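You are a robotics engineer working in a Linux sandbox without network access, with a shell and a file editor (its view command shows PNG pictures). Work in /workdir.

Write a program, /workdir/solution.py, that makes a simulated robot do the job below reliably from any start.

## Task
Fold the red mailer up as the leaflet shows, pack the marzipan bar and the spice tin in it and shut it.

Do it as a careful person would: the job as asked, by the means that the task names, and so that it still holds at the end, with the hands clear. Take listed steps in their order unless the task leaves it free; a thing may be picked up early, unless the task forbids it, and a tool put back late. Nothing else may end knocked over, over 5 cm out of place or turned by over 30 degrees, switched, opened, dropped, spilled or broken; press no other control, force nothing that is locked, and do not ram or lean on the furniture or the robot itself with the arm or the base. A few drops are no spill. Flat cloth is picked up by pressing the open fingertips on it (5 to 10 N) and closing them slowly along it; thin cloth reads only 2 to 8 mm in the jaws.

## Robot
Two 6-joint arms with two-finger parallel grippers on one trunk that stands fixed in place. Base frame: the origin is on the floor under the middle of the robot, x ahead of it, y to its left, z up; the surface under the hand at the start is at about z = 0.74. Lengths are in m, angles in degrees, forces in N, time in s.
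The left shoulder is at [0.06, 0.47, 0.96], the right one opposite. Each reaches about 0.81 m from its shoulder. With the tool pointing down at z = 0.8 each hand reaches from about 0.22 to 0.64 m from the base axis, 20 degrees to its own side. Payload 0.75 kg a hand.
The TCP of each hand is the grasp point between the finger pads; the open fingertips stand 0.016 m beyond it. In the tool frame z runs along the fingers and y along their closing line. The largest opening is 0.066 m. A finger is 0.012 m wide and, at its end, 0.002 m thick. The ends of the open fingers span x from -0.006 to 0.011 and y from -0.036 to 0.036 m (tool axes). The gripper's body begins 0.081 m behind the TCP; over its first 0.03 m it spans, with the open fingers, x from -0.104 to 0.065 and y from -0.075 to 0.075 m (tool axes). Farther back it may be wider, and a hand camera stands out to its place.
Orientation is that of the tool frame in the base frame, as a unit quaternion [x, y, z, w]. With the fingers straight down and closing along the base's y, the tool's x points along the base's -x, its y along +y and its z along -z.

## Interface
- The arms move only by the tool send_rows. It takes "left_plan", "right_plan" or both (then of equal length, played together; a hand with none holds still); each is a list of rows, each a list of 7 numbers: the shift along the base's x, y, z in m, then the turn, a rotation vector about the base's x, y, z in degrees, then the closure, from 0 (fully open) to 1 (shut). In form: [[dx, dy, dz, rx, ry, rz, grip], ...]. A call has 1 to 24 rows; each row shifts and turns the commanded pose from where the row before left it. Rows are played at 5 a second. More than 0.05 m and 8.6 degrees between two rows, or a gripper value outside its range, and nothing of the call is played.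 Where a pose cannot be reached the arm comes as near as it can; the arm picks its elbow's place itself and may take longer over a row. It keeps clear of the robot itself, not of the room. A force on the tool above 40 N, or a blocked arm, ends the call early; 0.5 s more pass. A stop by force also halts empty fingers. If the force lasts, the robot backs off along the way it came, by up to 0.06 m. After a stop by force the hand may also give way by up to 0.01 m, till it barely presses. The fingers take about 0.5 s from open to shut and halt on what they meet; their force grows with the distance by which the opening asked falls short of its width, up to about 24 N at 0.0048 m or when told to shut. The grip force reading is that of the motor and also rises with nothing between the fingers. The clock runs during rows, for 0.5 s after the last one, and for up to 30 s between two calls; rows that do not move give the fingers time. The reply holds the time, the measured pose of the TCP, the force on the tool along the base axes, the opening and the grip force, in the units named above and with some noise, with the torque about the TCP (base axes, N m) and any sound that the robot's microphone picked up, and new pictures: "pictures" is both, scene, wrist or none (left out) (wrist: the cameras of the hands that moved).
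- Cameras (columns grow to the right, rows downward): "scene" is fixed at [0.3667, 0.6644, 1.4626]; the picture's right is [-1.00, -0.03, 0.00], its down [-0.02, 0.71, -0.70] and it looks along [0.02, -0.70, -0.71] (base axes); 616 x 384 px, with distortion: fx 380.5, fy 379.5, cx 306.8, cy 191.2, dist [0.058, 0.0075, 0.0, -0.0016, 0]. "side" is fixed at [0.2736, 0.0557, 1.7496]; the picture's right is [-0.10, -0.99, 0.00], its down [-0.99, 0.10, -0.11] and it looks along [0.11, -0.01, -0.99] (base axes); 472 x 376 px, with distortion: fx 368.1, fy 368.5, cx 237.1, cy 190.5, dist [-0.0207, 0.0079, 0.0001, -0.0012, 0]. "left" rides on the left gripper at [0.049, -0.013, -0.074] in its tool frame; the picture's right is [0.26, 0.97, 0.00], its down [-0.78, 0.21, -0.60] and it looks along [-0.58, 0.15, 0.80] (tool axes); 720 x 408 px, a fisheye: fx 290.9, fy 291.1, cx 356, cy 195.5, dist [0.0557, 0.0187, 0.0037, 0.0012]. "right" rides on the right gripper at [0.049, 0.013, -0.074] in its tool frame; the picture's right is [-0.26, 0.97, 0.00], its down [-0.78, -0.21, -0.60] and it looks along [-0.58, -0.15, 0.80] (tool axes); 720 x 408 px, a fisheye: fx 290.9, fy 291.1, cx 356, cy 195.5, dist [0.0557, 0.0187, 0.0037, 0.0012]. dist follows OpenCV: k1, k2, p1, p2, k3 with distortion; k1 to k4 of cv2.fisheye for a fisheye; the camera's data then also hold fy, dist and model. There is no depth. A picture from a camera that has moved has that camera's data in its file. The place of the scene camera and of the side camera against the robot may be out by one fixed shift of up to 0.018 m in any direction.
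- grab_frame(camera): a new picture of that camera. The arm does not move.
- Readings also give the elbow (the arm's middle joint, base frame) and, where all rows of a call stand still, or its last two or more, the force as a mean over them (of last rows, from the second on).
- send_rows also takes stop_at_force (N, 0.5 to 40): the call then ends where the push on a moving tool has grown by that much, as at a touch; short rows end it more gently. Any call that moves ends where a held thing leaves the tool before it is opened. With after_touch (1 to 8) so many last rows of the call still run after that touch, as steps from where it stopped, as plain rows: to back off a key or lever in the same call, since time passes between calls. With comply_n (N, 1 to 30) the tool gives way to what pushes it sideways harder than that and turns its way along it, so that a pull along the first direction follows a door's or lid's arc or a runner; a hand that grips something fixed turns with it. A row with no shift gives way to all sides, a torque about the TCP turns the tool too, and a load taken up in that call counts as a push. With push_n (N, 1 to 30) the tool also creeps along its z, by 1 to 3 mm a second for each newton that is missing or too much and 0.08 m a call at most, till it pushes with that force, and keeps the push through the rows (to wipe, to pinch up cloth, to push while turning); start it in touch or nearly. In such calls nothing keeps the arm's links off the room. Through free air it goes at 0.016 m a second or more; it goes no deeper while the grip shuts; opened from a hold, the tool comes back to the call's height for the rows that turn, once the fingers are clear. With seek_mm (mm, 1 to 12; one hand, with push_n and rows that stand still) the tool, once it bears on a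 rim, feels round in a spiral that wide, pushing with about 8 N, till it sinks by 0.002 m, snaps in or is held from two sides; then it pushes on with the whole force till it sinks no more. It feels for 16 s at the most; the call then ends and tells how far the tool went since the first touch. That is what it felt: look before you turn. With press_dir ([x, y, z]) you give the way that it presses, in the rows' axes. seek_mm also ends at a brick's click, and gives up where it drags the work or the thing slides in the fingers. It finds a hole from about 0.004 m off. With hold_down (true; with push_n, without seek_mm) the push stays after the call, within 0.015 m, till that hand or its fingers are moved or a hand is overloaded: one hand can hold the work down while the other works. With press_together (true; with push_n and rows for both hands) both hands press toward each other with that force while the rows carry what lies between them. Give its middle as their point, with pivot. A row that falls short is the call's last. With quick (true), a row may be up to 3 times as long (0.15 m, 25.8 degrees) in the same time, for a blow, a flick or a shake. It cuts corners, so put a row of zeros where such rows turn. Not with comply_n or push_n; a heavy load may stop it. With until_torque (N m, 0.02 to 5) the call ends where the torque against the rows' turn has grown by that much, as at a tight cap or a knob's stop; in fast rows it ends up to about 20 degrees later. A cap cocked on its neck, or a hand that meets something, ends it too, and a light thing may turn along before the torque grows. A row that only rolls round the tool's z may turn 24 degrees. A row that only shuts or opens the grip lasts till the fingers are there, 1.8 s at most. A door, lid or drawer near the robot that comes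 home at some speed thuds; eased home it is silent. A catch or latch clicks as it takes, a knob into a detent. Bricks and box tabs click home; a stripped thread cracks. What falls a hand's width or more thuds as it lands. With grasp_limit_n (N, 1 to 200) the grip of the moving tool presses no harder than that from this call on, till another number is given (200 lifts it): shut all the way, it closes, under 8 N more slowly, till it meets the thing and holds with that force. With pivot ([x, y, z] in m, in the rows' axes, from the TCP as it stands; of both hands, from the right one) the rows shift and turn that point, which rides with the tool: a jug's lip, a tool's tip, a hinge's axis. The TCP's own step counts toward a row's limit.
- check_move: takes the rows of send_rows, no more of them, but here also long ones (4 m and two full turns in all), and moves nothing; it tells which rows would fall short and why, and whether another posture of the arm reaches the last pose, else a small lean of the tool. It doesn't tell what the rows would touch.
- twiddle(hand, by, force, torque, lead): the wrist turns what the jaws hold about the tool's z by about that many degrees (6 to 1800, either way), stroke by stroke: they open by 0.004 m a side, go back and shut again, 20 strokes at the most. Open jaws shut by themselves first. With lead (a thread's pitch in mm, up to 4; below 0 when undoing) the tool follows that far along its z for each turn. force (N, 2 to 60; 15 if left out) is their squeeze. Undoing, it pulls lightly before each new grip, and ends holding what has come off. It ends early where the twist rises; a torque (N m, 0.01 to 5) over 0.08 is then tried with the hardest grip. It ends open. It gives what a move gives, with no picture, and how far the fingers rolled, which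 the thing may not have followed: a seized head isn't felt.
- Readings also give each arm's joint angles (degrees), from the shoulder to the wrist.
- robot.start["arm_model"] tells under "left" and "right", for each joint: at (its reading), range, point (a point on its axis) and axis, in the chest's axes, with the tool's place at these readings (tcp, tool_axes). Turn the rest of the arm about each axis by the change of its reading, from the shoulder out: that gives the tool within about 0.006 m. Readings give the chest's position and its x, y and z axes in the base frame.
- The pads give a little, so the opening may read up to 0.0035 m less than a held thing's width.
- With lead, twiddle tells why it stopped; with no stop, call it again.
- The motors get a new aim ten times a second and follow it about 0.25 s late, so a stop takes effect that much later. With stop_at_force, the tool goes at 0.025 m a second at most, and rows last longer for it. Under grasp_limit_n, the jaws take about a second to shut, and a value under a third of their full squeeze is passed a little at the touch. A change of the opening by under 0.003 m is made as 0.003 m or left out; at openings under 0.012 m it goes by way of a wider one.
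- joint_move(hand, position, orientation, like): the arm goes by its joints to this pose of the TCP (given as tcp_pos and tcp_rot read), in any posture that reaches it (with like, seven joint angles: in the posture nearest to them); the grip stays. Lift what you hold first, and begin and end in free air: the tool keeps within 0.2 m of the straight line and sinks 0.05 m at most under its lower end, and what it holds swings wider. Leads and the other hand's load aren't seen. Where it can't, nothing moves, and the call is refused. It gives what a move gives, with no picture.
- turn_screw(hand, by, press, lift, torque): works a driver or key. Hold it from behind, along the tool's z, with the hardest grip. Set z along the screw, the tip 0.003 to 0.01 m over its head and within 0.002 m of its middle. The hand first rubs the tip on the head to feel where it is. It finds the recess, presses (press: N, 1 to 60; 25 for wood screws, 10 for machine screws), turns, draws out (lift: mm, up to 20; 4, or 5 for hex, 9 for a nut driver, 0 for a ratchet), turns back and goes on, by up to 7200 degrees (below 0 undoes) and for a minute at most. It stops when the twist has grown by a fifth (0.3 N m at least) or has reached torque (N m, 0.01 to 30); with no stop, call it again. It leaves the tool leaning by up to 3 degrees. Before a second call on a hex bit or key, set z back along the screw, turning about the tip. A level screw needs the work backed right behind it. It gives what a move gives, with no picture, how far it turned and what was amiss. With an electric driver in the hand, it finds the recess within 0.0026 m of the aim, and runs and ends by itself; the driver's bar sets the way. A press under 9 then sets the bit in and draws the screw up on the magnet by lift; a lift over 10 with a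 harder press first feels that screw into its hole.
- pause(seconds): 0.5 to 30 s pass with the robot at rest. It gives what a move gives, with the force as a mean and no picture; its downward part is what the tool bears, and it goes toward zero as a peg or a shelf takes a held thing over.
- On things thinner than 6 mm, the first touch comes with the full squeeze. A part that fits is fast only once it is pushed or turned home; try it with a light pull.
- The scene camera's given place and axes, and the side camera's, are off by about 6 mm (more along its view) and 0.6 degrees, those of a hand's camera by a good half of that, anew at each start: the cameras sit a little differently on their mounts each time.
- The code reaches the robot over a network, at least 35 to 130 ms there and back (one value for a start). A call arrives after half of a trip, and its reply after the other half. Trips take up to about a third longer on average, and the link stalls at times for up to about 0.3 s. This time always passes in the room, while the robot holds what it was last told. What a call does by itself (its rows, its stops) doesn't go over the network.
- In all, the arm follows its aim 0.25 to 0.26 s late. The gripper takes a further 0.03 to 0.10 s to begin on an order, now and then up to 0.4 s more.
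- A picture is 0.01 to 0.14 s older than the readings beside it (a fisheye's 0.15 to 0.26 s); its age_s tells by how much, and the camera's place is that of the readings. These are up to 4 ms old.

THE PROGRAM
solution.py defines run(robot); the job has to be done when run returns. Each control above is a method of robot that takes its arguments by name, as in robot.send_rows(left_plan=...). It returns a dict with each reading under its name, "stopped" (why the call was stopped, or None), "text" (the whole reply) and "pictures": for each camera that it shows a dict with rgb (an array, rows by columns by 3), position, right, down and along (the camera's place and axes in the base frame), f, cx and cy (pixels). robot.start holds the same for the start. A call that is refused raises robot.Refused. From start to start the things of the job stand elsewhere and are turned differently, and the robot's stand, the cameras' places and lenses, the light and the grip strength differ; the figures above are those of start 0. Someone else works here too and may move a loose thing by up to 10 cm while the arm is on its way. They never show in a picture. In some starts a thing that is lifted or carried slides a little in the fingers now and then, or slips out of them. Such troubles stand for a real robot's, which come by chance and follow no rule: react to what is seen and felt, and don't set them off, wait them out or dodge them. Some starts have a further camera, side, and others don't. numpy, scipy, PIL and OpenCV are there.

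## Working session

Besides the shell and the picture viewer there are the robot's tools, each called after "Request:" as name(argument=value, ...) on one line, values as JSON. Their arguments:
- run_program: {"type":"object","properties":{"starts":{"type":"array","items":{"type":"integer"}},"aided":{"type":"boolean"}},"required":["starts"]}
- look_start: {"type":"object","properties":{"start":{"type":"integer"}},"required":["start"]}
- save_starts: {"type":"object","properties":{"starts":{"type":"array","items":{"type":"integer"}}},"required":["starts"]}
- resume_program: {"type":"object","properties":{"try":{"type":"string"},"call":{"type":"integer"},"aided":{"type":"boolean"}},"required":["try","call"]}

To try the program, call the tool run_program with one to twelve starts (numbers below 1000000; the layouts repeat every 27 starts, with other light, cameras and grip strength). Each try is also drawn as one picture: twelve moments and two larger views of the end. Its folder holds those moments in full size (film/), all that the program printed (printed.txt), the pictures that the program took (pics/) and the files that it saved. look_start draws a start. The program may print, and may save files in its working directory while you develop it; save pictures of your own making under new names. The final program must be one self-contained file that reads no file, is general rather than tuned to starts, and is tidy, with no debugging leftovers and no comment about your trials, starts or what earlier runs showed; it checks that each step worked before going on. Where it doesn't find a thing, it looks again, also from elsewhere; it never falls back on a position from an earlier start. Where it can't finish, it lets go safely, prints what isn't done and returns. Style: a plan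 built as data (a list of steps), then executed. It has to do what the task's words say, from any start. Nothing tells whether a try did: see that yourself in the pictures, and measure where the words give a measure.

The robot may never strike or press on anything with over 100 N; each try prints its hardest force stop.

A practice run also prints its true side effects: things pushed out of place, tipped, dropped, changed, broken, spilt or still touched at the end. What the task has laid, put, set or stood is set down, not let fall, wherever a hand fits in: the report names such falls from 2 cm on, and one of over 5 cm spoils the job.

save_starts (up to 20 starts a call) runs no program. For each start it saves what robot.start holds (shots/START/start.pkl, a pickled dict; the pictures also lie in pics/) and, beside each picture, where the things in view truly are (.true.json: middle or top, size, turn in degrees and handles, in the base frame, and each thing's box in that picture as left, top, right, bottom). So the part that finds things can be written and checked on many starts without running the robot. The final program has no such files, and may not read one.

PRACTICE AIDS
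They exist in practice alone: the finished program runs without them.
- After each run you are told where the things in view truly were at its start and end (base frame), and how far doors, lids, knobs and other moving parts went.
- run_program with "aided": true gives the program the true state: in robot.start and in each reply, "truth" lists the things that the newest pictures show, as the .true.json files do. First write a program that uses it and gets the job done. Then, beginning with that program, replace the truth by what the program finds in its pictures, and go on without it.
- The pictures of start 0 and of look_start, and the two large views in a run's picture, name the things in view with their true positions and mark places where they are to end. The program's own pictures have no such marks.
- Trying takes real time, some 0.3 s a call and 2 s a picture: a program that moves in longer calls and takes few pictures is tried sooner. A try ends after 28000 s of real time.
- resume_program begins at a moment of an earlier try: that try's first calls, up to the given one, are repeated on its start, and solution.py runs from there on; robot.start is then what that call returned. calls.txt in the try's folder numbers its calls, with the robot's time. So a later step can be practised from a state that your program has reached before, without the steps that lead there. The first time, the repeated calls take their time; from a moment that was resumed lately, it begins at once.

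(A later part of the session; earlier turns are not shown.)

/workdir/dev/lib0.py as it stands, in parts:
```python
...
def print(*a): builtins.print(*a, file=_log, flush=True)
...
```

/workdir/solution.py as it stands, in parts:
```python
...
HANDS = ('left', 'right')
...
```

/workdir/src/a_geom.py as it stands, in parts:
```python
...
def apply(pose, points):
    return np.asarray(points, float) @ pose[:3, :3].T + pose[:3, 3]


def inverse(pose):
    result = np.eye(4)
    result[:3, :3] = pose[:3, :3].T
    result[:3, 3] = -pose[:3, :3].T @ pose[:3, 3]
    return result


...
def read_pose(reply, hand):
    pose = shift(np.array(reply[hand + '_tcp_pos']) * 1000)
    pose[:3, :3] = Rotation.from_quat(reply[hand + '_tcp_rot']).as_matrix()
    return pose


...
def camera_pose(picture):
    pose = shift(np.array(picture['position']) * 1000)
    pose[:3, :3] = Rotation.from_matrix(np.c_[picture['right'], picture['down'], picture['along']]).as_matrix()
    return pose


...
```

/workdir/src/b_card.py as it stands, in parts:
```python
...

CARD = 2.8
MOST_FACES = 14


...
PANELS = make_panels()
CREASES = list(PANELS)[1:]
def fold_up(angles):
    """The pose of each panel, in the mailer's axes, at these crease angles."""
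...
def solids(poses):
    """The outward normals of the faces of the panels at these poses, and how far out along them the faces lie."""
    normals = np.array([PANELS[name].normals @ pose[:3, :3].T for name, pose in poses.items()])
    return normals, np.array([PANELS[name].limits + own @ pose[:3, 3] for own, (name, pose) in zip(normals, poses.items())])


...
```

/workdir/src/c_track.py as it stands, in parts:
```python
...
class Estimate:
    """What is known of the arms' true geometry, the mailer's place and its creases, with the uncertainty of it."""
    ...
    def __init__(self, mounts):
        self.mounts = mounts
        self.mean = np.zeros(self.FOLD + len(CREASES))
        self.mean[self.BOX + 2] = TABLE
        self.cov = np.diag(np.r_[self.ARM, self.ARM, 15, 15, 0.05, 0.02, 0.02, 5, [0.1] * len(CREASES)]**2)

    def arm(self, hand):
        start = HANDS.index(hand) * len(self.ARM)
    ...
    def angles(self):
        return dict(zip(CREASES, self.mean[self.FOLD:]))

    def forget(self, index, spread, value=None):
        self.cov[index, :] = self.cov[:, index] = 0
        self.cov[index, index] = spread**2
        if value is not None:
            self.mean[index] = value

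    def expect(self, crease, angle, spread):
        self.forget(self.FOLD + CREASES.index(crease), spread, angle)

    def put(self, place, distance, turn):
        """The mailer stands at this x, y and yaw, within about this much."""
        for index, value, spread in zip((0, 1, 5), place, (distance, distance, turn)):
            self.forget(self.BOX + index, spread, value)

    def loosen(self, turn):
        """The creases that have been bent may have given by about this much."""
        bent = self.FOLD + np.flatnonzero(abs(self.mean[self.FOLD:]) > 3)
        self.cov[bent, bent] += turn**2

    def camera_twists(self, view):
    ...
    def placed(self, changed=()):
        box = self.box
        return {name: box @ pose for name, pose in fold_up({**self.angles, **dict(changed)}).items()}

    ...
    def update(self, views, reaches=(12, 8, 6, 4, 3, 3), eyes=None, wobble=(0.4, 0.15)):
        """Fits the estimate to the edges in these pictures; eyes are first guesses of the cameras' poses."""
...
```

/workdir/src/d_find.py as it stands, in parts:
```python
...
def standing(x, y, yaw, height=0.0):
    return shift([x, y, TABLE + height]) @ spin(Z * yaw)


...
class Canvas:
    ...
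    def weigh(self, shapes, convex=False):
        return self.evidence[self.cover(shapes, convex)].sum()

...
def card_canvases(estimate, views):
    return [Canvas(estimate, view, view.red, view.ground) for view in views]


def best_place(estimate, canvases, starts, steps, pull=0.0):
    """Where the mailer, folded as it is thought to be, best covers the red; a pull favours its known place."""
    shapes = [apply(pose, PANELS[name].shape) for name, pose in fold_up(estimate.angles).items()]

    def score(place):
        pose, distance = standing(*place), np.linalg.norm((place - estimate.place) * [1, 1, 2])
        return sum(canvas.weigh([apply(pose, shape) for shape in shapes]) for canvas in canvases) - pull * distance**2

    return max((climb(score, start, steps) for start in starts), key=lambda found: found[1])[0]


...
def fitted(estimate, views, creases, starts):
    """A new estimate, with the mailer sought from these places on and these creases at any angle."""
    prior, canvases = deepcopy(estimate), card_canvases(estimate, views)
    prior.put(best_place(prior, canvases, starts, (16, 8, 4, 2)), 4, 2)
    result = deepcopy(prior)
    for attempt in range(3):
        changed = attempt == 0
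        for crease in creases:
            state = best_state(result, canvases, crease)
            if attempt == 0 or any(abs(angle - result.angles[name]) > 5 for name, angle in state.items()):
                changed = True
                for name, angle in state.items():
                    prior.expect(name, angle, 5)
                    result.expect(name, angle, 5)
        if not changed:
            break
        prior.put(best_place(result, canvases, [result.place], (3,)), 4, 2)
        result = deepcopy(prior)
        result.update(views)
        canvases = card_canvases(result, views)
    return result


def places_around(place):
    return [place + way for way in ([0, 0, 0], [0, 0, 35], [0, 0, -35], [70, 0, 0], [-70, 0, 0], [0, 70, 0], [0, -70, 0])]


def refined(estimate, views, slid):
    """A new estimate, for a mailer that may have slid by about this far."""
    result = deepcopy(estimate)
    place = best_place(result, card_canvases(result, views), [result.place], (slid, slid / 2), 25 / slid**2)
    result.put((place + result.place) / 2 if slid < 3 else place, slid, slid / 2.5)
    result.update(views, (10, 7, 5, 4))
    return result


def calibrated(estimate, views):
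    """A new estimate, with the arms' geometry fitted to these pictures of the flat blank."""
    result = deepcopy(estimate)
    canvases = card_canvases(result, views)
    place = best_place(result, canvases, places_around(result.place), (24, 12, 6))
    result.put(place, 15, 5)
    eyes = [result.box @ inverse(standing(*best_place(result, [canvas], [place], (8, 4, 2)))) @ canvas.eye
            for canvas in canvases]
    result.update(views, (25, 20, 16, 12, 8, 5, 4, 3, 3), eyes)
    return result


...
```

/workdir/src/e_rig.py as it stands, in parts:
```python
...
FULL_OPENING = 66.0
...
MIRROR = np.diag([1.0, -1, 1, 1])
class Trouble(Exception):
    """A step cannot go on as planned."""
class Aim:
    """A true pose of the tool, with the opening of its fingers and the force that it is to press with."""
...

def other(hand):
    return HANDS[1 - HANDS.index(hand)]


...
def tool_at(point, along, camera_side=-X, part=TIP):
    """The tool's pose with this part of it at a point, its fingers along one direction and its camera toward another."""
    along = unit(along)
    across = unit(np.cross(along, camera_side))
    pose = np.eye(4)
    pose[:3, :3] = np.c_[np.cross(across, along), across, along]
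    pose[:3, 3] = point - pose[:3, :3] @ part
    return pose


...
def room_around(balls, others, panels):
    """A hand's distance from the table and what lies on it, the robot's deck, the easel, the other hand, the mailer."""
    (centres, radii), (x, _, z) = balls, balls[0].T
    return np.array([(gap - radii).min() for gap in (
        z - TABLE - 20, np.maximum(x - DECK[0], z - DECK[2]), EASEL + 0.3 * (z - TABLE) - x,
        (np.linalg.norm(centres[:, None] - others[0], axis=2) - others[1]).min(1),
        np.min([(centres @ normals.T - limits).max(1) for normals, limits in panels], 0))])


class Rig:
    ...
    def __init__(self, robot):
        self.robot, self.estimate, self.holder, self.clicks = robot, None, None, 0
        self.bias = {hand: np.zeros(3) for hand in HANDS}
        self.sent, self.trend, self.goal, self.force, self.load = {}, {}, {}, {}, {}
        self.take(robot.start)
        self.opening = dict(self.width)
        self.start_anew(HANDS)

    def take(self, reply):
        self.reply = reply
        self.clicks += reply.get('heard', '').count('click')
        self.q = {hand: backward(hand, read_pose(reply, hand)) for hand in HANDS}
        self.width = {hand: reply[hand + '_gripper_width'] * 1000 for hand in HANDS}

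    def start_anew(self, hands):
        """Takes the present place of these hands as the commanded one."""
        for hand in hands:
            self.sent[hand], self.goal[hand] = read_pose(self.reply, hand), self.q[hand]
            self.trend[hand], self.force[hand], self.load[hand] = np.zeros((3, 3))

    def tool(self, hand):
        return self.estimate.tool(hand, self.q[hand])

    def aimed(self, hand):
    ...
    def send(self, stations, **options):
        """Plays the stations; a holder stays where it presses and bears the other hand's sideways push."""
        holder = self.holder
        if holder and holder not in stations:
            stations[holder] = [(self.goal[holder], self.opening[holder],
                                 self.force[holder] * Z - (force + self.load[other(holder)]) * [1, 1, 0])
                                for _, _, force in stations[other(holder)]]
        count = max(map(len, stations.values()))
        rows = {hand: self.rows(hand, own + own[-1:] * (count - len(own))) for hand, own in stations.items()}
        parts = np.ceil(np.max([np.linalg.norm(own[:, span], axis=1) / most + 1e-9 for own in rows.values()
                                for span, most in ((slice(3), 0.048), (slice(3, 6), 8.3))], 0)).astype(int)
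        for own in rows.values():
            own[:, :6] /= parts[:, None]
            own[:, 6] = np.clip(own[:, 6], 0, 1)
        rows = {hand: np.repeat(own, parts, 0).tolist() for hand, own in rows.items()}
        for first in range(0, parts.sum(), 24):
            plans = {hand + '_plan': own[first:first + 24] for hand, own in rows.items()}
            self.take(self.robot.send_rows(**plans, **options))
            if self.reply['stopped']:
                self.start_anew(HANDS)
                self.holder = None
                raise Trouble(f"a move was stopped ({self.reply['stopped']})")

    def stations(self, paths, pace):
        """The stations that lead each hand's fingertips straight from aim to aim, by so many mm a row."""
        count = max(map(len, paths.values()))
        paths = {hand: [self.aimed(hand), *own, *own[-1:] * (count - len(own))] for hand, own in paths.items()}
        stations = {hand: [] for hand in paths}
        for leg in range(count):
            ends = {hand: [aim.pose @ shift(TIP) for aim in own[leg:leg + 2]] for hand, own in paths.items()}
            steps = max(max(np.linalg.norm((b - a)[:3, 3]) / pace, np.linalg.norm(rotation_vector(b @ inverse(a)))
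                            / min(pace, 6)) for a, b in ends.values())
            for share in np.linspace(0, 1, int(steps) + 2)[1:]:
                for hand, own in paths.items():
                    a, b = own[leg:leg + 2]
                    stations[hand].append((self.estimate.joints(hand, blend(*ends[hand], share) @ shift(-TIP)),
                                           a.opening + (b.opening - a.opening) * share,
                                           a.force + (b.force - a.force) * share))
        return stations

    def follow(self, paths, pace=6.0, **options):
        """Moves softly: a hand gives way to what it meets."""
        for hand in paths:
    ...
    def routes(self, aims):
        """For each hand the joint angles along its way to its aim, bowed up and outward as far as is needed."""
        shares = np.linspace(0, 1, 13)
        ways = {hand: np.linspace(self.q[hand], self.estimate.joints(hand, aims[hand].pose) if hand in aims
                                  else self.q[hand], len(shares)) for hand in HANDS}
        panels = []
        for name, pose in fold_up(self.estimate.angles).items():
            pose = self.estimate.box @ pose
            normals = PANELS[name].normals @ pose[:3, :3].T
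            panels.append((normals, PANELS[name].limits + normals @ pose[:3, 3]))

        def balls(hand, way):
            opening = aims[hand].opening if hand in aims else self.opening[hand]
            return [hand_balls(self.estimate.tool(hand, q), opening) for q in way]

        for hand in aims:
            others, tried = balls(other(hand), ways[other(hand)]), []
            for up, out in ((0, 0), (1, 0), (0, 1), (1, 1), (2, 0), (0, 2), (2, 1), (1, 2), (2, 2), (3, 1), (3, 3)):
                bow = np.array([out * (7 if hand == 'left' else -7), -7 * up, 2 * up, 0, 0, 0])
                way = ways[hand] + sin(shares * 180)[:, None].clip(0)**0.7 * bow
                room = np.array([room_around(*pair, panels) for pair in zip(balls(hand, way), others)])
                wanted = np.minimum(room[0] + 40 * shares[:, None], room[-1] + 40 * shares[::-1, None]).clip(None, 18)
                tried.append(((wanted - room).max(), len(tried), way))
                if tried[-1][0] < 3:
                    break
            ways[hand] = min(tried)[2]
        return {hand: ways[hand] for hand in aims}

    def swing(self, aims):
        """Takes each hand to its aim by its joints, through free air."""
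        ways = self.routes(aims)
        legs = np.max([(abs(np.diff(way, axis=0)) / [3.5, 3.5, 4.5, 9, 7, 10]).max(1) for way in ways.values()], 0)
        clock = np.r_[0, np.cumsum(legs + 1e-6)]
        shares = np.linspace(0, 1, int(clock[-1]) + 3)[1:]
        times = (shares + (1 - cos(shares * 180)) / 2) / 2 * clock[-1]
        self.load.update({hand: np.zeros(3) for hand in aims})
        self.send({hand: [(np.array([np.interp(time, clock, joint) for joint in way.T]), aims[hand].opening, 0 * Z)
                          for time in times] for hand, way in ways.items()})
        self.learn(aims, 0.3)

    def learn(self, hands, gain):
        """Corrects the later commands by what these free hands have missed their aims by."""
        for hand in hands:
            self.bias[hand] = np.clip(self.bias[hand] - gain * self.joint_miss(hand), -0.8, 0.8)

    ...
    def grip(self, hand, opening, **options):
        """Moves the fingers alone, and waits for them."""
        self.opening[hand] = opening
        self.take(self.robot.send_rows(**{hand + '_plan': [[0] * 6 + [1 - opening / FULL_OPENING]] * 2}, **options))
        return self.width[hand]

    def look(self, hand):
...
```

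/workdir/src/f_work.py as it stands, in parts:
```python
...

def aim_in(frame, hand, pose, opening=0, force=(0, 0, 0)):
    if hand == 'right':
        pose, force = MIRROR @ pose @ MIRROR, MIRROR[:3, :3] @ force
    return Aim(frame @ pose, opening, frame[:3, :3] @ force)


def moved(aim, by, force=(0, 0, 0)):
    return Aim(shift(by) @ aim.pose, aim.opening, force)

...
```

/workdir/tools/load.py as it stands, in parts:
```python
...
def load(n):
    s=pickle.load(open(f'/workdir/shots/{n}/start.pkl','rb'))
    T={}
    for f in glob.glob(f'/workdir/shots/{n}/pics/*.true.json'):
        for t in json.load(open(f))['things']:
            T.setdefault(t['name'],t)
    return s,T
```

```bash
cd /workdir; grep -v "^miss" runs/038_start5/log.txt | cut -c1-190 | head -30;  grep -v "^miss" runs/039_start5/log.txt | cut -c1-170 | grep -E "tipped|^in |rested|held|set |back|knee|rest|WATCH|drag|front|erect" | head -44; cat tools/t3.py
```

```text
grasp 52.5 11.0
down [-0.9 -0.3 3.6] 52.5
[{'name': 'spice tin', 'centre': [0.304, -0.377, 0.749], 'size': [0.086, 0.053, 0.018], 'yaw': -91.0, 'tilt': 0, 'foot_top_z': [0.74, 0.758]}]
tipped r tip [-96.7 20.6 24.3] miss [1.2 0.3 0.4] F [-3 -10 3] L [0 0 0] (470,3,754 y14 t12) F=-0.0 B=73.0 Lfe=0.0 Rfe=0.1
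in r tip [-73.8 19.6 22.0] miss [-0.9 -0.7 -0.9] F [-6 -11 4] L [0 0 0] (470,3,754 y14 t12) F=-0.0 B=73.0 Lfe=0.0 Rfe=0.1
rested r tip [-72.9 20.6 22.1] miss [0.0 0.3 -0.8] F [-2 -5 2] L [0 0 0] (470,3,748 y14 t7) F=-0.0 B=72.5 Lfe=0.0 Rfe=0.1
held r tip [-73.4 20.3 19.6] miss [-0.5 0.0 -3.3] F [-2 -4 1] L [0 0 0] (470,3,742 y14 t0) F=14.2 B=72.5 Lfe=0.0 Rfe=0.1
top r tip [-15.4 20.7 36.4] miss [-0.0 2.8 3.2] F [-11 -12 6] L [2 -1 -2] (472,4,741 y14 t0) F=134.7 B=72.6 Lfe=-0.5 Rfe=-0.4
crease r tip [3.8 22.0 45.9] miss [0.4 2.4 1.1] F [-3 0 9] L [0 0 0] (472,4,741 y14 t0) F=136.4 B=72.6 Lfe=-3.3 Rfe=-3.3
crease r tip [2.5 20.8 41.8] miss [-0.9 1.2 -2.9] F [-8 -5 12] L [0 0 0] (472,4,741 y15 t0) F=138.9 B=72.6 Lfe=-7.8 Rfe=-7.8
held r tip [2.6 20.4 41.2] miss [-0.7 0.8 -3.6] F [-6 -1 10] L [0 0 0] (472,4,741 y15 t0) F=140.2 B=72.6 Lfe=-10.8 Rfe=-10.8
rest r tip [-99.8 24.3 98.6] miss [0.4 1.5 0.8] F [6 13 -5] L [0 0 0] (472,4,741 y15 t0) F=83.3 B=72.6 Lfe=-0.7 Rfe=-0.7
WATCH walls [59, 67] [470.4 1.4 740.0 -0.0 0.0 14.4] {'front': 86, 'back': 73, 'left back ear': -10, 'left wing': 14, 'right back ear': -10} (472,4,741 y15 t0) Lbe=-10.1 Lfe=-0.7 Lw=14.4 Rbe
KEPT walls call 177 t 322.3
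drag l tip [-21.6 143.2 5.3] miss [2.6 2.2 1.0] F [9 -3 -1] L [1 -7 0] (426,1,741 y4 t0) 
drag r tip [-90.5 -114.1 5.6] miss [-0.8 0.7 1.3] F [6 1 -1] L [1 5 0] (426,1,741 y4 t0) 
WATCH C [51, 20] [417.6 -0.8 740.0 -0.0 0.0 2.0] {'front': 86, 'back': 73, 'left back ear': -10, 'left wing': 14, 'right back ear': -10} (425,1,742 y4 t0) Lbe=-10.1 Lfe=-0.6 Lw=14.4 Rbe=-10.
KEPT C call 188 t 339.6
top r tip [48.9 -60.8 29.0] miss [-1.0 0.7 -0.1] F [-8 -6 5] L [1 1 0] (427,-1,741 y4 t0) F=83.0 B=72.7 Rfe=-0.6 Rbe=-13.2
rest r tip [29.7 -136.8 75.3] miss [0.8 0.2 0.4] F [10 5 -8] L [0 0 0] (427,-1,741 y4 t0) F=83.0 B=72.7 Rfe=-0.6 Rbe=-13.1
WATCH C0 [39, 85] [424.3 -0.7 740.0 -0.0 -0.0 4.0] {'front': 86, 'back': 73, 'left back ear': -10, 'left wing': 14, 'right back ear': -10} (425,1,742 y4 t0) Lbe=-10.1 Lfe
drag l tip [-4.2 133.4 5.2] miss [-1.3 0.1 0.9] F [8 -6 2] L [2 -2 0] (418,1,741 y2 t0) 
drag r tip [-18.6 -133.9 5.3] miss [2.9 -3.8 1.1] F [8 2 0] L [0 3 0] (418,1,741 y2 t0) 
WATCH C [43, 68] [416.1 -0.1 740.0 0.0 -0.0 1.8] {'front': 86, 'back': 73, 'left back ear': -10, 'left wing': 14, 'right back ear': -10} (417,1,742 y2 t0) Lbe=-10.1 Lfe=-
WATCH earright [12, 30] [417.9 -0.8 740.0 0.0 -0.0 1.8] {'front': 83, 'back': 73, 'left back ear': -10, 'left wing': 14, 'right back ear': -10} (419,0,741 y2 t0) B=72.9 F
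rest r tip [29.4 -137.7 75.0] miss [0.4 -0.7 0.0] F [10 5 -8] L [0 0 0] (419,0,741 y2 t0) F=83.0 B=69.5 Rfe=-0.6 Rbe=96.1
rest r tip [-23.1 -136.9 69.4] miss [0.4 0.1 -0.2] F [9 5 -8] L [0 0 0] (419,0,741 y2 t0) F=71.1 B=69.5 Rfe=97.7 Rbe=96.0
WATCH earsright [44, 98] [417.7 -1.8 740.0 0.0 -0.0 1.7] {'front': 83, 'back': 73, 'left back ear': -10, 'left wing': 14, 'right front ear': 98, 'right back ear': 96} (41
WATCH earleft [41, 5] [418.5 -1.2 740.0 0.0 -0.0 1.6] {'front': 71, 'back': 70, 'left back ear': -10, 'left wing': 14, 'right front ear': 98, 'right back ear': 96} (420,1
rest l tip [30.6 137.5 75.1] miss [-0.2 0.4 -1.3] F [9 -5 -7] L [0 0 0] (420,1,741 y2 t0) F=71.1 B=68.8 Lfe=-0.6 Lbe=97.3
rest l tip [-30.4 136.3 76.1] miss [-0.4 -0.7 0.2] F [7 -5 -7] L [0 0 0] (420,1,741 y2 t0) F=67.1 B=68.8 Lfe=101.9 Lbe=97.3
WATCH earsleft [75, 99] [419.0 -0.0 740.0 0.0 -0.0 1.6] {'front': 71, 'back': 70, 'left front ear': 102, 'left back ear': 97, 'left wing': 14, 'right front ear': 98, 'rig
tipped r tip [-25.8 -236.2 4.8] miss [-0.8 -0.2 0.3] F [-5 -2 6] L [0 0 0] (422,1,756 y2 t14) B=68.8 Ro=0.0 Rt=0.5 Ri=-0.0 Rfe=97.6 Rbe=96.0
in r tip [-26.6 -217.9 3.3] miss [-1.6 0.1 -0.2] F [-6 -3 6] L [0 0 0] (425,8,755 y1 t13) B=68.8 Ro=0.3 Rt=0.4 Ri=-0.0 Rfe=97.6 Rbe=96.0
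rested r tip [-25.4 -217.5 2.9] miss [-0.4 0.5 -0.6] F [-3 -2 3] L [0 0 0] (425,8,755 y1 t13) F=67.6 B=68.7 Ro=0.3 Rt=0.4 Ri=-0.0 Rfe=97.6 Rbe=96.0
held r tip [-25.0 -217.5 2.8] miss [0.0 0.5 -0.7] F [-3 -2 3] L [0 0 0] (425,9,741 y2 t0) F=69.4 B=68.9 Ro=4.5 Rt=2.4 Ri=2.0 Rfe=92.5 Rbe=96.0
WATCH under [14, 10] [422.9 8.2 740.0 0.0 -0.0 1.9] {'front': 69, 'back': 69, 'left front ear': 100, 'left back ear': 97, 'left wing': 14, 'right front ear': 92, 'right b
set 3 r tip [-27.0 -224.4 10.3] miss [-2.0 -7.2 -3.8] F [-5 -7 -8] L [3 5 -1] (424,9,741 y2 t0) F=69.4 B=68.9 Ro=3.9 Rt=5.9 Ri=5.6 Rfe=92.5 Rbe=95.9
set 12 r tip [-22.6 -206.7 44.6] miss [2.4 -0.8 0.4] F [4 -2 -7] L [1 4 0] (423,9,741 y3 t0) F=69.4 B=68.9 Ro=7.0 Rt=22.0 Ri=16.7 Rfe=92.5 Rbe=95.9
set 24 r tip [-18.7 -177.1 72.8] miss [-3.7 1.6 -1.7] F [-5 -3 -6] L [1 0 1] (423,9,741 y3 t0) F=69.5 B=68.9 Ro=20.3 Rt=34.4 Ri=16.9 Rfe=92.5 Rbe=95.9
set 48 r tip [-9.0 -132.9 100.0] miss [1.0 0.2 0.6] F [0 -2 -7] L [-2 -2 2] (423,9,741 y3 t0) F=69.5 B=69.0 Ro=48.8 Rt=38.5 Ri=14.0 Rfe=92.5 Rbe=95.9
back r tip [-16.1 -204.6 42.1] miss [-1.1 0.8 -1.0] F [2 0 4] L [0 0 0] (423,9,741 y3 t0) F=69.5 B=69.0 Ro=20.7 Rt=18.9 Ri=6.0 Rfe=92.5 Rbe=95.9
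held r tip [-16.8 -205.2 40.7] miss [-1.8 0.2 -2.5] F [3 0 1] L [0 0 0] (422,7,742 y3 t0) F=75.5 B=69.5 Ro=16.3 Rt=19.3 Ri=5.9 Rfe=77.3 Rbe=95.9
knee 50 r tip [-14.5 -199.2 38.0] miss [0.5 -0.8 -0.9] F [-7 -4 4] L [0 0 1] (422,7,742 y3 t0) F=75.5 B=69.5 Ro=15.6 Rt=23.2 Ri=7.4 Rfe=77.2 Rbe=95.9
knee 62 r tip [-8.5 -190.1 44.9] miss [1.5 -0.8 0.0] F [-1 0 -8] L [-1 0 1] (422,7,742 y3 t0) F=75.5 B=69.5 Ro=18.6 Rt=25.9 Ri=8.6 Rfe=77.4 Rbe=95.9
knee 80 r tip [-5.7 -173.2 52.2] miss [-0.7 1.3 0.8] F [-1 -2 -7] L [-1 0 1] (422,7,742 y3 t0) F=75.5 B=69.5 Ro=23.7 Rt=31.0 Ri=10.7 Rfe=77.5 Rbe=95.9
knee 100 r tip [1.1 -160.1 52.0] miss [1.1 -3.4 -0.9] F [-10 -8 5] L [1 3 0] (422,7,742 y3 t0) F=75.5 B=69.5 Ro=30.5 Rt=40.1 Ri=11.4 Rfe=77.8 Rbe=95.9
knee 125 r tip [4.0 -137.1 47.6] miss [4.0 -1.7 1.5] F [-4 -10 6] L [-2 4 -1] (422,7,742 y3 t0) F=75.5 B=69.5 Ro=28.6 Rt=106.3 Ri=11.1 Rfe=77.7 Rbe=95.9
knee 142 r tip [6.9 -136.4 43.0] miss [6.9 -12.0 5.7] F [-14 -23 20] L [1 6 -4] (422,9,743 y4 t1) F=76.0 B=69.5 Ro=25.3 Rt=120.4 Ri=-1.9 Rfe=77.6 Rbe=95.9
knee 142 r tip [9.0 -137.8 38.4] miss [9.0 -13.4 1.1] F [-11 -21 17] L [2 7 -4] (421,10,742 y5 t0) F=76.9 B=69.5 Ro=19.9 Rt=127.1 Ri=-6.0 Rfe=76.6 Rbe=95.9
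rest r tip [0.5 -199.3 58.4] miss [0.5 1.5 -1.4] F [8 4 -8] L [0 0 0] (421,10,742 y5 t0) F=77.0 B=69.6 Ro=11.4 Rt=64.0 Ri=1.4 Rfe=77.0 Rbe=95.9
WATCH kneeright [68, 55] [417.9 7.5 740.0 0.0 -0.0 4.3] {'front': 69, 'back': 70, 'left front ear': 100, 'left back ear': 97, 'left wing': 14, 'right front ear': 79, 'rig
KEPT kneeright call 304 t 542.5
back r tip [57.4 -113.5 132.2] miss [0.5 -1.5 -2.7] F [16 6 -7] L [0 0 0] (419,9,741 y4 t0) F=76.8 B=92.4 lid=0.6
front r tip [-63.4 -53.1 49.6] miss [-6.7 1.9 -3.4] F [-12 -13 4] L [0 0 0] (419,9,741 y4 t0) F=91.9 B=88.2 lid=0.8
erect r tip [-89.6 -69.1 118.2] miss [0.4 1.6 1.0] F [6 9 -5] L [0 0 0] (419,9,741 y4 t0) F=83.7 B=88.2 lid=0.8
KEPT erect call 313 t 576.8
WATCH right [83, 76] [419.9 6.3 740.0 0.0 -0.0 5.3] {'front': 86, 'back': 88, 'left front ear': 100, 'left back ear': 97, 'left wing': 14, 'right front ear': 90, 'right b
exec(open('/workdir/tools/env.py').read())
ims=[]
def show(E,V,T,items,tag,H={}):
    out=[]; pics=[v.picture['rgb'][...,::-1].copy() for v in V]
    for v,im in zip(V,pics): im[~v.clear]=im[~v.clear]//2+np.uint8([60,0,60]); 
    for it in items:
        t0=time.time(); h=H.get(it.name,0); p=find_item(E,V,it,h); t=T.get(it.name)
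        if p is not None:
            for v,im in zip(V,pics): cv2.polylines(im,[cv2.convexHull(np.int32(E.pixels(v,E.camera(v),apply(standing(*p,h),it.corners))))],True,(0,255,255))
        if p is not None and t: d=p-[t['centre'][0]*1000,t['centre'][1]*1000,t['yaw']]; d[2]=(d[2]+90)%180-90; out.append(str(d))
        else: out.append(str(p))
    print(tag,*out,'%.1fs'%(time.time()-t0)); return [im[::-1,::-1] for im in pics]
for n in range(0,27,2):
    s,T=load(n); E=Estimate({h: inverse(read_pose(s,h))@camera_pose(s['pictures'][h]) for h in HANDS})
    V=[View(h,s['pictures'][h],backward(h,read_pose(s,h)),66,E.mounts[h]) for h in HANDS]
    show(E,V[1:],T,[TIN],n); im=show(E,V[:1],T,[BAR],'   ')
    if n in (12,18): ims+=im
for r,ts,H in (('046_start5',['437_item'],{}),('046_start5',['458_item'],{}),('046_start5',['475_packedl','475_packedr'],{'spice tin':2.8,'marzipan bar':20.8}),('015_start5',['012_cal0','012_cal1'],{}),('016_start24',['012_cal0','012_cal1'],{}),('046_start5',['446_held'],{}),('046_start5',['467_held'],{'spice tin':2.8})):
    V=[]
    for t in ts: v,E,T=saved(f'/workdir/runs/{r}/view_{t}.pkl'); V.append(v)
    if 'cal' in t: T=load(int(r.split('start')[1]))[1]
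    else: T={t['name']:t for t in things({'truth':T})}
    ims+=show(E,V,T,[TIN,BAR],ts[0],H)
sheet(ims,3)
```

```bash
cd /workdir; cp -r src backup/src_ctx8; python3 - <<'E'
import re
def sub(f,a,b):
    s=open(f).read(); assert s.count(a)==1,(f,a,s.count(a)); open(f,'w').write(s.replace(a,b))
f='src/b_card.py'
sub(f,"""    return normals, np.array([PANELS[name].limits + own @ pose[:3, 3] for own, (name, pose) in zip(normals, poses.items())])
""","""    limits = [PANELS[name].limits + own @ pose[:3, 3] for own, (name, pose) in zip(normals, poses.items())]
    return normals, np.array(limits)
""")
sub(f,"CARD = 2.8\n","CARD = 2.8\nRIM = 66.3  # the height of a finished side wall\n")
f='src/c_track.py'
sub(f,"""        self.mounts = mounts
        self.mean""","""        self.mounts, self.handled = mounts, set()
        self.mean""")
sub(f,"""[0.1] * len(CREASES)]**2)
""","""[0.1] * len(CREASES)]**2)
        self.calibration = self.mean.copy(), self.cov.copy()
""")
sub(f,"""        self.forget(self.FOLD + CREASES.index(crease), spread, angle)
""","""        self.handled.add(crease)
        self.forget(self.FOLD + CREASES.index(crease), spread, angle)
""")
sub(f,'''    def loosen(self, turn):
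        """The creases that have been bent may have given by about this much."""
        bent = self.FOLD + np.flatnonzero(abs(self.mean[self.FOLD:]) > 3)
        self.cov[bent, bent] += turn**2
''','''    def loosened(self):
        """A copy to be fitted to new pictures: it has the arms as calibrated, and the creases may have given."""
        result = deepcopy(self)
        result.mean, result.cov = deepcopy(self.calibration)
        result.put(self.place, 4, 2)
        for crease in self.handled:
            result.expect(crease, self.angles[crease], 3)
        return result
''')
f='src/d_find.py'
sub(f,"""    prior, canvases = deepcopy(estimate), card_canvases(estimate, views)
""","""    prior = estimate.loosened()
    canvases = card_canvases(prior, views)
""")
sub(f,"""    return [place + way for way in ([0, 0, 0], [0, 0, 35], [0, 0, -35], [70, 0, 0], [-70, 0, 0], [0, 70, 0], [0, -70, 0])]
""","""    return [place, *(place + np.diag([70, 70, 35])), *(place - np.diag([70, 70, 35]))]
""")
sub(f,'''def refined(estimate, views, slid):
    """A new estimate, for a mailer that may have slid by about this far."""
    result = deepcopy(estimate)
    place = best_place(result, card_canvases(result, views), [result.place], (slid, slid / 2), 25 / slid**2)
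    result.put((place + result.place) / 2 if slid < 3 else place, slid, slid / 2.5)
    result.update(views, (10, 7, 5, 4))
    return result


''','')
sub(f,'''def best_place(estimate, canvases, starts, steps, pull=0.0):
    """Where the mailer, folded as it is thought to be, best covers the red; a pull favours its known place."""''','''def best_place(estimate, canvases, starts, steps):
    """Where the mailer, folded as it is thought to be, best covers the red."""''')
sub(f,"""        pose, distance = standing(*place), np.linalg.norm((place - estimate.place) * [1, 1, 2])
        return sum(canvas.weigh([apply(pose, shape) for shape in shapes]) for canvas in canvases) - pull * distance**2
""","""        pose = standing(*place)
        return sum(canvas.weigh([apply(pose, shape) for shape in shapes]) for canvas in canvases)
""")
sub(f,"""    result.update(views, (25, 20, 16, 12, 8, 5, 4, 3, 3), eyes)
""","""    result.update(views, (25, 20, 16, 12, 8, 5, 4, 3, 3), eyes)
    result.calibration = result.mean.copy(), result.cov.copy()
""")
f='src/e_rig.py'
sub(f,'''def other(hand):''','''def aim_in(frame, hand, pose, opening=0, force=(0, 0, 0)):
    """The aim for a pose and a force that are written for the left hand; the right one takes their mirror image."""
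    if hand == 'right':
        pose, force = MIRROR @ pose @ MIRROR, MIRROR[:3, :3] @ force
    return Aim(frame @ pose, opening, frame[:3, :3] @ force)


def other(hand):''')
sub(f,'''    """The tool's pose with this part of it at a point, its fingers along one direction and its camera toward another."""''','''    """The tool's pose with this part of it at a point, its fingers along one way and its camera toward another."""''')
sub(f,"""        np.min([(centres @ normals.T - limits).max(1) for normals, limits in panels], 0))])
""","""        (panels[0] @ centres.T - panels[1][..., None]).max(1).min(0))])
""")
sub(f,"""        panels = []
        for name, pose in fold_up(self.estimate.angles).items():
            pose = self.estimate.box @ pose
            normals = PANELS[name].normals @ pose[:3, :3].T
            panels.append((normals, PANELS[name].limits + normals @ pose[:3, 3]))
""","""        panels = solids(self.estimate.placed())
""")
sub(f,"""        self.robot, self.estimate, self.holder, self.clicks = robot, None, None, 0
        self.bias = {hand: np.zeros(3) for hand in HANDS}
""","""        self.robot, self.holder, self.clicks = robot, None, 0
        self.estimate = Estimate({hand: inverse(read_pose(robot.start, hand))
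                                  @ camera_pose(robot.start['pictures'][hand]) for hand in HANDS})
        self.bias, self.trail = {hand: np.zeros(3) for hand in HANDS}, {hand: [] for hand in HANDS}
""")
sub(f,'''    def tool(self, hand):
        return self.estimate.tool(hand, self.q[hand])
''','''    def call(self, control, **arguments):
        """Uses one of the robot's controls that move it or let time pass."""
        try:
            self.take(getattr(self.robot, control)(**arguments))
            cause = self.reply['stopped']
        except self.robot.Refused as refusal:
            cause = refusal
        if cause:
            self.start_anew(HANDS)
            self.holder = None
            raise Trouble(f'a move was cut short ({cause})')

    def aim(self, hand, pose, opening=0, force=(0, 0, 0)):
        return aim_in(self.estimate.box, hand, pose, opening, force)

    def tool(self, hand):
        return self.estimate.tool(hand, self.q[hand])
''')
sub(f,"""            self.take(self.robot.send_rows(**plans, **options))
            if self.reply['stopped']:
                self.start_anew(HANDS)
                self.holder = None
                raise Trouble(f"a move was stopped ({self.reply['stopped']})")
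""","""            self.call('send_rows', **plans, **options)
""")
sub(f,"""                                           a.force + (b.force - a.force) * share))
        return stations
""","""                                           a.force + (b.force - a.force) * share))
        for hand, own in stations.items():
            self.trail[hand] += [(q, opening) for q, opening, _ in own]
        return stations
""")
sub(f,"""        self.learn(aims, 0.3)
""",'''        for hand in aims:
            self.trail[hand] = [(self.goal[hand], self.opening[hand])]
            if abs(self.q[hand] - self.goal[hand]).max() > 2.5:
                self.renew(hand)
        self.learn(aims, 0.3)

    def renew(self, hand):
        """Gives a free hand its whole pose anew: rows only add to the last command, which a stop may have changed."""
        pose = self.sent[hand]
        self.call('joint_move', hand=hand, position=(pose[:3, 3] / 1000).tolist(),
                  orientation=Rotation.from_matrix(pose[:3, :3]).as_quat().tolist(),
                  like=list(self.reply[hand + '_joint angles']))

    def retrace(self, hand):
        """Takes a hand back the way that it came since its last swing, leaving out any loops."""
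        trail, way = self.trail[hand], [(self.q[hand], self.opening[hand])]
        while trail:
            gaps = np.array([abs(q - way[-1][0]).max() + abs(opening - way[-1][1]) / 8 for q, opening in trail])
            index = np.argmax(gaps < gaps.min() + 0.5)
            way, trail = way + [trail[index]], trail[:index]
        self.load[hand] = np.zeros(3)
        if way[1:]:
            self.send({hand: [(q, opening, 0 * Z) for q, opening in way[1:]]})
        self.trail[hand] = []
''')
sub(f,"""        self.take(self.robot.send_rows(**{hand + '_plan': [[0] * 6 + [1 - opening / FULL_OPENING]] * 2}, **options))
        return self.width[hand]
""","""        self.trail[hand] += [(self.goal[hand], opening)]
        self.call('send_rows', **{hand + '_plan': [[0] * 6 + [1 - opening / FULL_OPENING]] * 2}, **options)
        return self.width[hand]
""")
E
python3 - <<'E'
import pickle
s=pickle.load(open('/workdir/shots/5/start.pkl','rb')); print([k for k in s]); print(s['left_joint angles'])
E
grep -n "heard" runs/046_start5/log.txt | head -3; cat runs/047_start5/log.txt | cut -c1-170 | grep -v WATCH | tail -42
```

```text
['stopped', 'text', 'time_s', 'left_tcp_pos', 'left_tcp_rot', 'left_ft_force', 'left_torque', 'left_gripper_width', 'left_gripper_force', 'left_joint angles', 'left_elbow', 'right_tcp_pos', 'right_tcp_rot', 'right_ft_force', 'right_torque', 'right_gripper_width', 'right_gripper_force', 'right_joint angles', 'right_elbow', 'chest position', 'chest axes', 'pictures', 'arm_model']
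[52.0, 16.6, 0.0, 77.6, 0.0, 86.7, 51.8]
4:   TEXT heard: click, click
46:   TEXT heard: click, click
wing 156 l tip [47.0 47.0 133.4] miss [-2.5 -4.7 2.7] F [-9 6 5] L [3 -3 -1] (426,3,741 y1 t0) B=88.1 lid=-6.2 Lw=159.4
wing 156 l tip [48.9 50.8 129.6] miss [-0.6 -0.9 -1.2] F [1 -1 3] L [2 -1 0] (426,3,741 y1 t0) B=87.9 lid=-6.2 Lw=160.1
rest l tip [25.2 160.5 157.7] miss [2.0 0.2 1.6] F [10 -3 -8] L [0 0 0] (426,3,741 y1 t0) B=89.3 lid=-1.4 Lw=94.5
KEPT wingleft call 498 t 880.1
hold l tip [-29.7 -96.0 65.6] miss [0.3 2.0 -1.7] F [3 -3 19] L [0 0 0] (426,2,741 y1 t0) B=89.4 lid=-1.3 Rw=-1.1
wing 5 r tip [57.4 -128.9 127.9] miss [1.6 -1.8 -0.7] F [16 4 -8] L [1 1 1] (426,2,741 y1 t0) B=90.4 lid=1.7 Rw=3.7
wing 25 r tip [35.9 -126.7 126.6] miss [2.4 -2.2 1.0] F [15 2 -7] L [0 3 0] (426,2,741 y1 t0) B=91.2 lid=8.6 Rw=20.3
wing 55 r tip [17.1 -112.9 123.9] miss [0.3 -0.6 1.0] F [13 2 -7] L [0 3 -1] (426,2,741 y1 t0) B=91.2 lid=8.7 Rw=52.9
wing 90 r tip [15.3 -89.9 127.4] miss [-0.1 -0.0 0.2] F [10 1 -7] L [2 4 -1] (426,2,741 y1 t0) B=91.2 lid=2.4 Rw=88.6
wing 120 r tip [26.5 -69.5 129.7] miss [-0.7 0.0 -1.8] F [10 1 -10] L [2 4 0] (426,2,741 y1 t0) B=90.8 lid=-1.7 Rw=128.3
wing 140 r tip [32.4 -51.7 133.7] miss [-6.5 6.6 1.8] F [8 4 -9] L [3 3 -1] (426,2,741 y1 t0) B=89.7 lid=-3.6 Rw=147.6
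wing 156 r tip [46.7 -49.3 130.7] miss [-1.1 2.3 0.1] F [-7 -6 4] L [2 1 0] (426,2,741 y1 t0) B=88.3 lid=-6.8 Rw=158.6
wing 156 r tip [46.6 -49.8 129.7] miss [-1.2 1.8 -0.9] F [8 5 -9] L [0 -1 1] (426,2,741 y1 t0) B=88.3 lid=-6.3 Rw=159.1
rest r tip [21.2 -160.2 155.7] miss [-0.3 0.2 -0.0] F [11 3 -8] L [0 0 0] (426,2,741 y1 t0) B=89.1 lid=-1.2 Rw=94.3
KEPT wingright call 521 t 928.4
hold l tip [-25.2 95.2 65.6] miss [-0.2 0.2 -0.8] F [-6 4 16] L [0 0 0] (426,2,741 y1 t0) B=89.2 lid=-1.1 tuck=-1.3 Lw=94.5 Rw=94.3
pinch w2.0 r tip [61.0 -55.6 207.2] miss [1.3 1.4 6.4] F [9 6 0] L [0 0 0] (426,2,742 y1 t0) B=89.3 lid=-0.6 tuck=-1.1 Lw=94.5 Rw=94.3
tuck 15 r tip [51.8 -55.4 206.9] miss [-0.1 1.6 6.8] F [11 9 4] L [0 0 0] (426,2,741 y1 t0) B=89.3 lid=0.5 tuck=11.3 Lw=94.5 Rw=94.3
tuck 30 r tip [45.5 -55.2 204.5] miss [0.2 1.8 7.1] F [8 8 3] L [0 0 0] (426,2,741 y1 t0) B=89.0 lid=0.5 tuck=25.3 Lw=94.5 Rw=94.3
tuck 45 r tip [40.0 -54.9 199.9] miss [0.3 2.1 6.7] F [6 9 2] L [0 0 0] (426,2,741 y1 t0) B=88.8 lid=-0.1 tuck=41.7 Lw=94.5 Rw=94.3
tuck 60 r tip [35.8 -54.6 192.4] miss [0.5 2.4 4.7] F [0 -1 6] L [0 0 0] (426,2,741 y1 t0) B=88.7 lid=-1.3 tuck=58.9 Lw=94.5 Rw=94.3
tuck 75 r tip [31.6 -54.4 184.0] miss [-0.9 2.6 2.9] F [0 0 5] L [0 0 0] (426,2,741 y1 t0) B=88.6 lid=-1.2 tuck=74.3 Lw=94.5 Rw=94.3
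tuck 92 r tip [30.4 -55.0 173.9] miss [-1.2 2.0 0.7] F [-6 -7 6] L [0 0 0] (427,2,741 y1 t0) B=88.6 lid=-1.0 tuck=90.9 Lw=94.5 Rw=94.2
rest r tip [-7.9 -79.2 241.7] miss [1.5 2.9 5.2] F [7 10 -4] L [0 0 0] (427,2,741 y1 t0) B=89.2 lid=-1.4 tuck=49.0 Lw=94.5 Rw=94.2
KEPT tuck call 539 t 964.2
near r tip [54.1 -45.1 181.7] miss [-0.2 -0.1 -0.1] F [20 8 -6] L [0 0 0] (427,2,741 y1 t0) B=89.4 lid=-0.7 tuck=49.0 Lw=94.5 Rw=94.2
(np.float64(8.0), np.float64(48.0)) r tip [37.0 -46.8 175.8] miss [2.6 -1.8 2.1] F [17 7 -5] L [-1 1 -1] (427,2,741 y1 t0) B=90.9 lid=5.8 tuck=49.0 Lw=94.5 Rw=94.2
(25, 55) r tip [4.4 -45.7 161.3] miss [1.8 -0.7 1.1] F [14 5 -4] L [-2 1 -3] (426,1,741 y1 t0) lid=22.1 tuck=57.3 Lw=94.4 Rw=94.2
(38, 70) r tip [-21.2 -42.6 141.2] miss [-3.7 2.4 0.4] F [8 3 -4] L [0 1 -4] (426,1,741 y1 t0) lid=38.1 tuck=66.5 Lw=94.4 Rw=94.2
(47, 90) r tip [-29.1 -42.4 123.3] miss [-3.3 2.6 0.5] F [8 4 -3] L [1 0 -4] (426,1,741 y1 t0) lid=47.4 tuck=85.3 Lw=94.4 Rw=94.2
(52, 108) r tip [-28.2 -43.2 111.9] miss [-1.7 1.8 0.0] F [-1 1 4] L [2 0 -3] (426,1,741 y1 t0) lid=52.5 tuck=108.0 Lw=94.4 Rw=94.2
(56, 114) r tip [-30.9 -43.0 104.3] miss [-2.9 2.0 -0.9] F [-1 2 6] L [3 -1 -3] (427,1,741 y1 t0) lid=57.5 tuck=111.5 Lw=94.4 Rw=94.2
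(62, 114) r tip [-32.7 -44.6 95.5] miss [-0.9 0.4 -0.6] F [-2 2 6] L [3 -1 -2] (427,1,741 y1 t0) lid=61.5 tuck=112.4 Lw=94.4 Rw=94.2
(67, 110) r tip [-34.2 -45.1 89.9] miss [1.1 -0.1 1.5] F [0 4 6] L [3 -1 -3] (427,1,741 y1 t0) lid=64.6 tuck=112.1 Lw=94.4 Rw=94.2
(71, 105) r tip [-43.2 -49.1 82.3] miss [7.8 -4.1 1.7] F [-1 -1 -5] L [-2 -1 -4] (427,1,741 y1 t0) tuck=103.9 Lw=94.4 Rw=94.1
(80, 98) r tip [-56.6 -46.2 70.0] miss [-0.5 -1.2 -2.4] F [-5 -6 6] L [-2 -1 -3] (423,2,741 y0 t0) tuck=98.3 Lw=94.4 Rw=94.1
(90, 90) r tip [-62.0 -44.7 59.6] miss [-3.5 0.3 -1.4] F [-7 -4 7] L [0 1 -4] (423,2,741 y0 t0) tuck=90.1 Lw=94.4 Rw=94.1
pressed r tip [-60.3 -45.1 56.8] miss [-1.8 -0.1 -4.2] F [-1 -1 8] L [0 0 0] (423,2,741 y0 t0) tuck=88.2 Lw=94.4 Rw=94.1
rest r tip [-58.3 -43.6 124.7] miss [0.1 1.4 3.7] F [4 4 -8] L [0 0 0] (423,2,741 y0 t0) lid=91.4 Lw=94.4 Rw=94.1
KEPT shut call 570 t 1017.8
(423,0,741 y1 t0) B=91.0 F=89.3 Li=85.8 Lo=89.6 Lt=93.8 Lw=94.4 Ri=84.9 Ro=89.6 Rt=94.6 Rw=94.1 lid=91.4 tuck=88.2
(423,0,741 y1 t0) B=91.0 F=89.3 Li=85.8 Lo=89.6 Lt=93.8 Lw=94.4 Ri=84.9 Ro=89.6 Rt=94.6 Rw=94.1 lid=91.4 tuck=88.2
```

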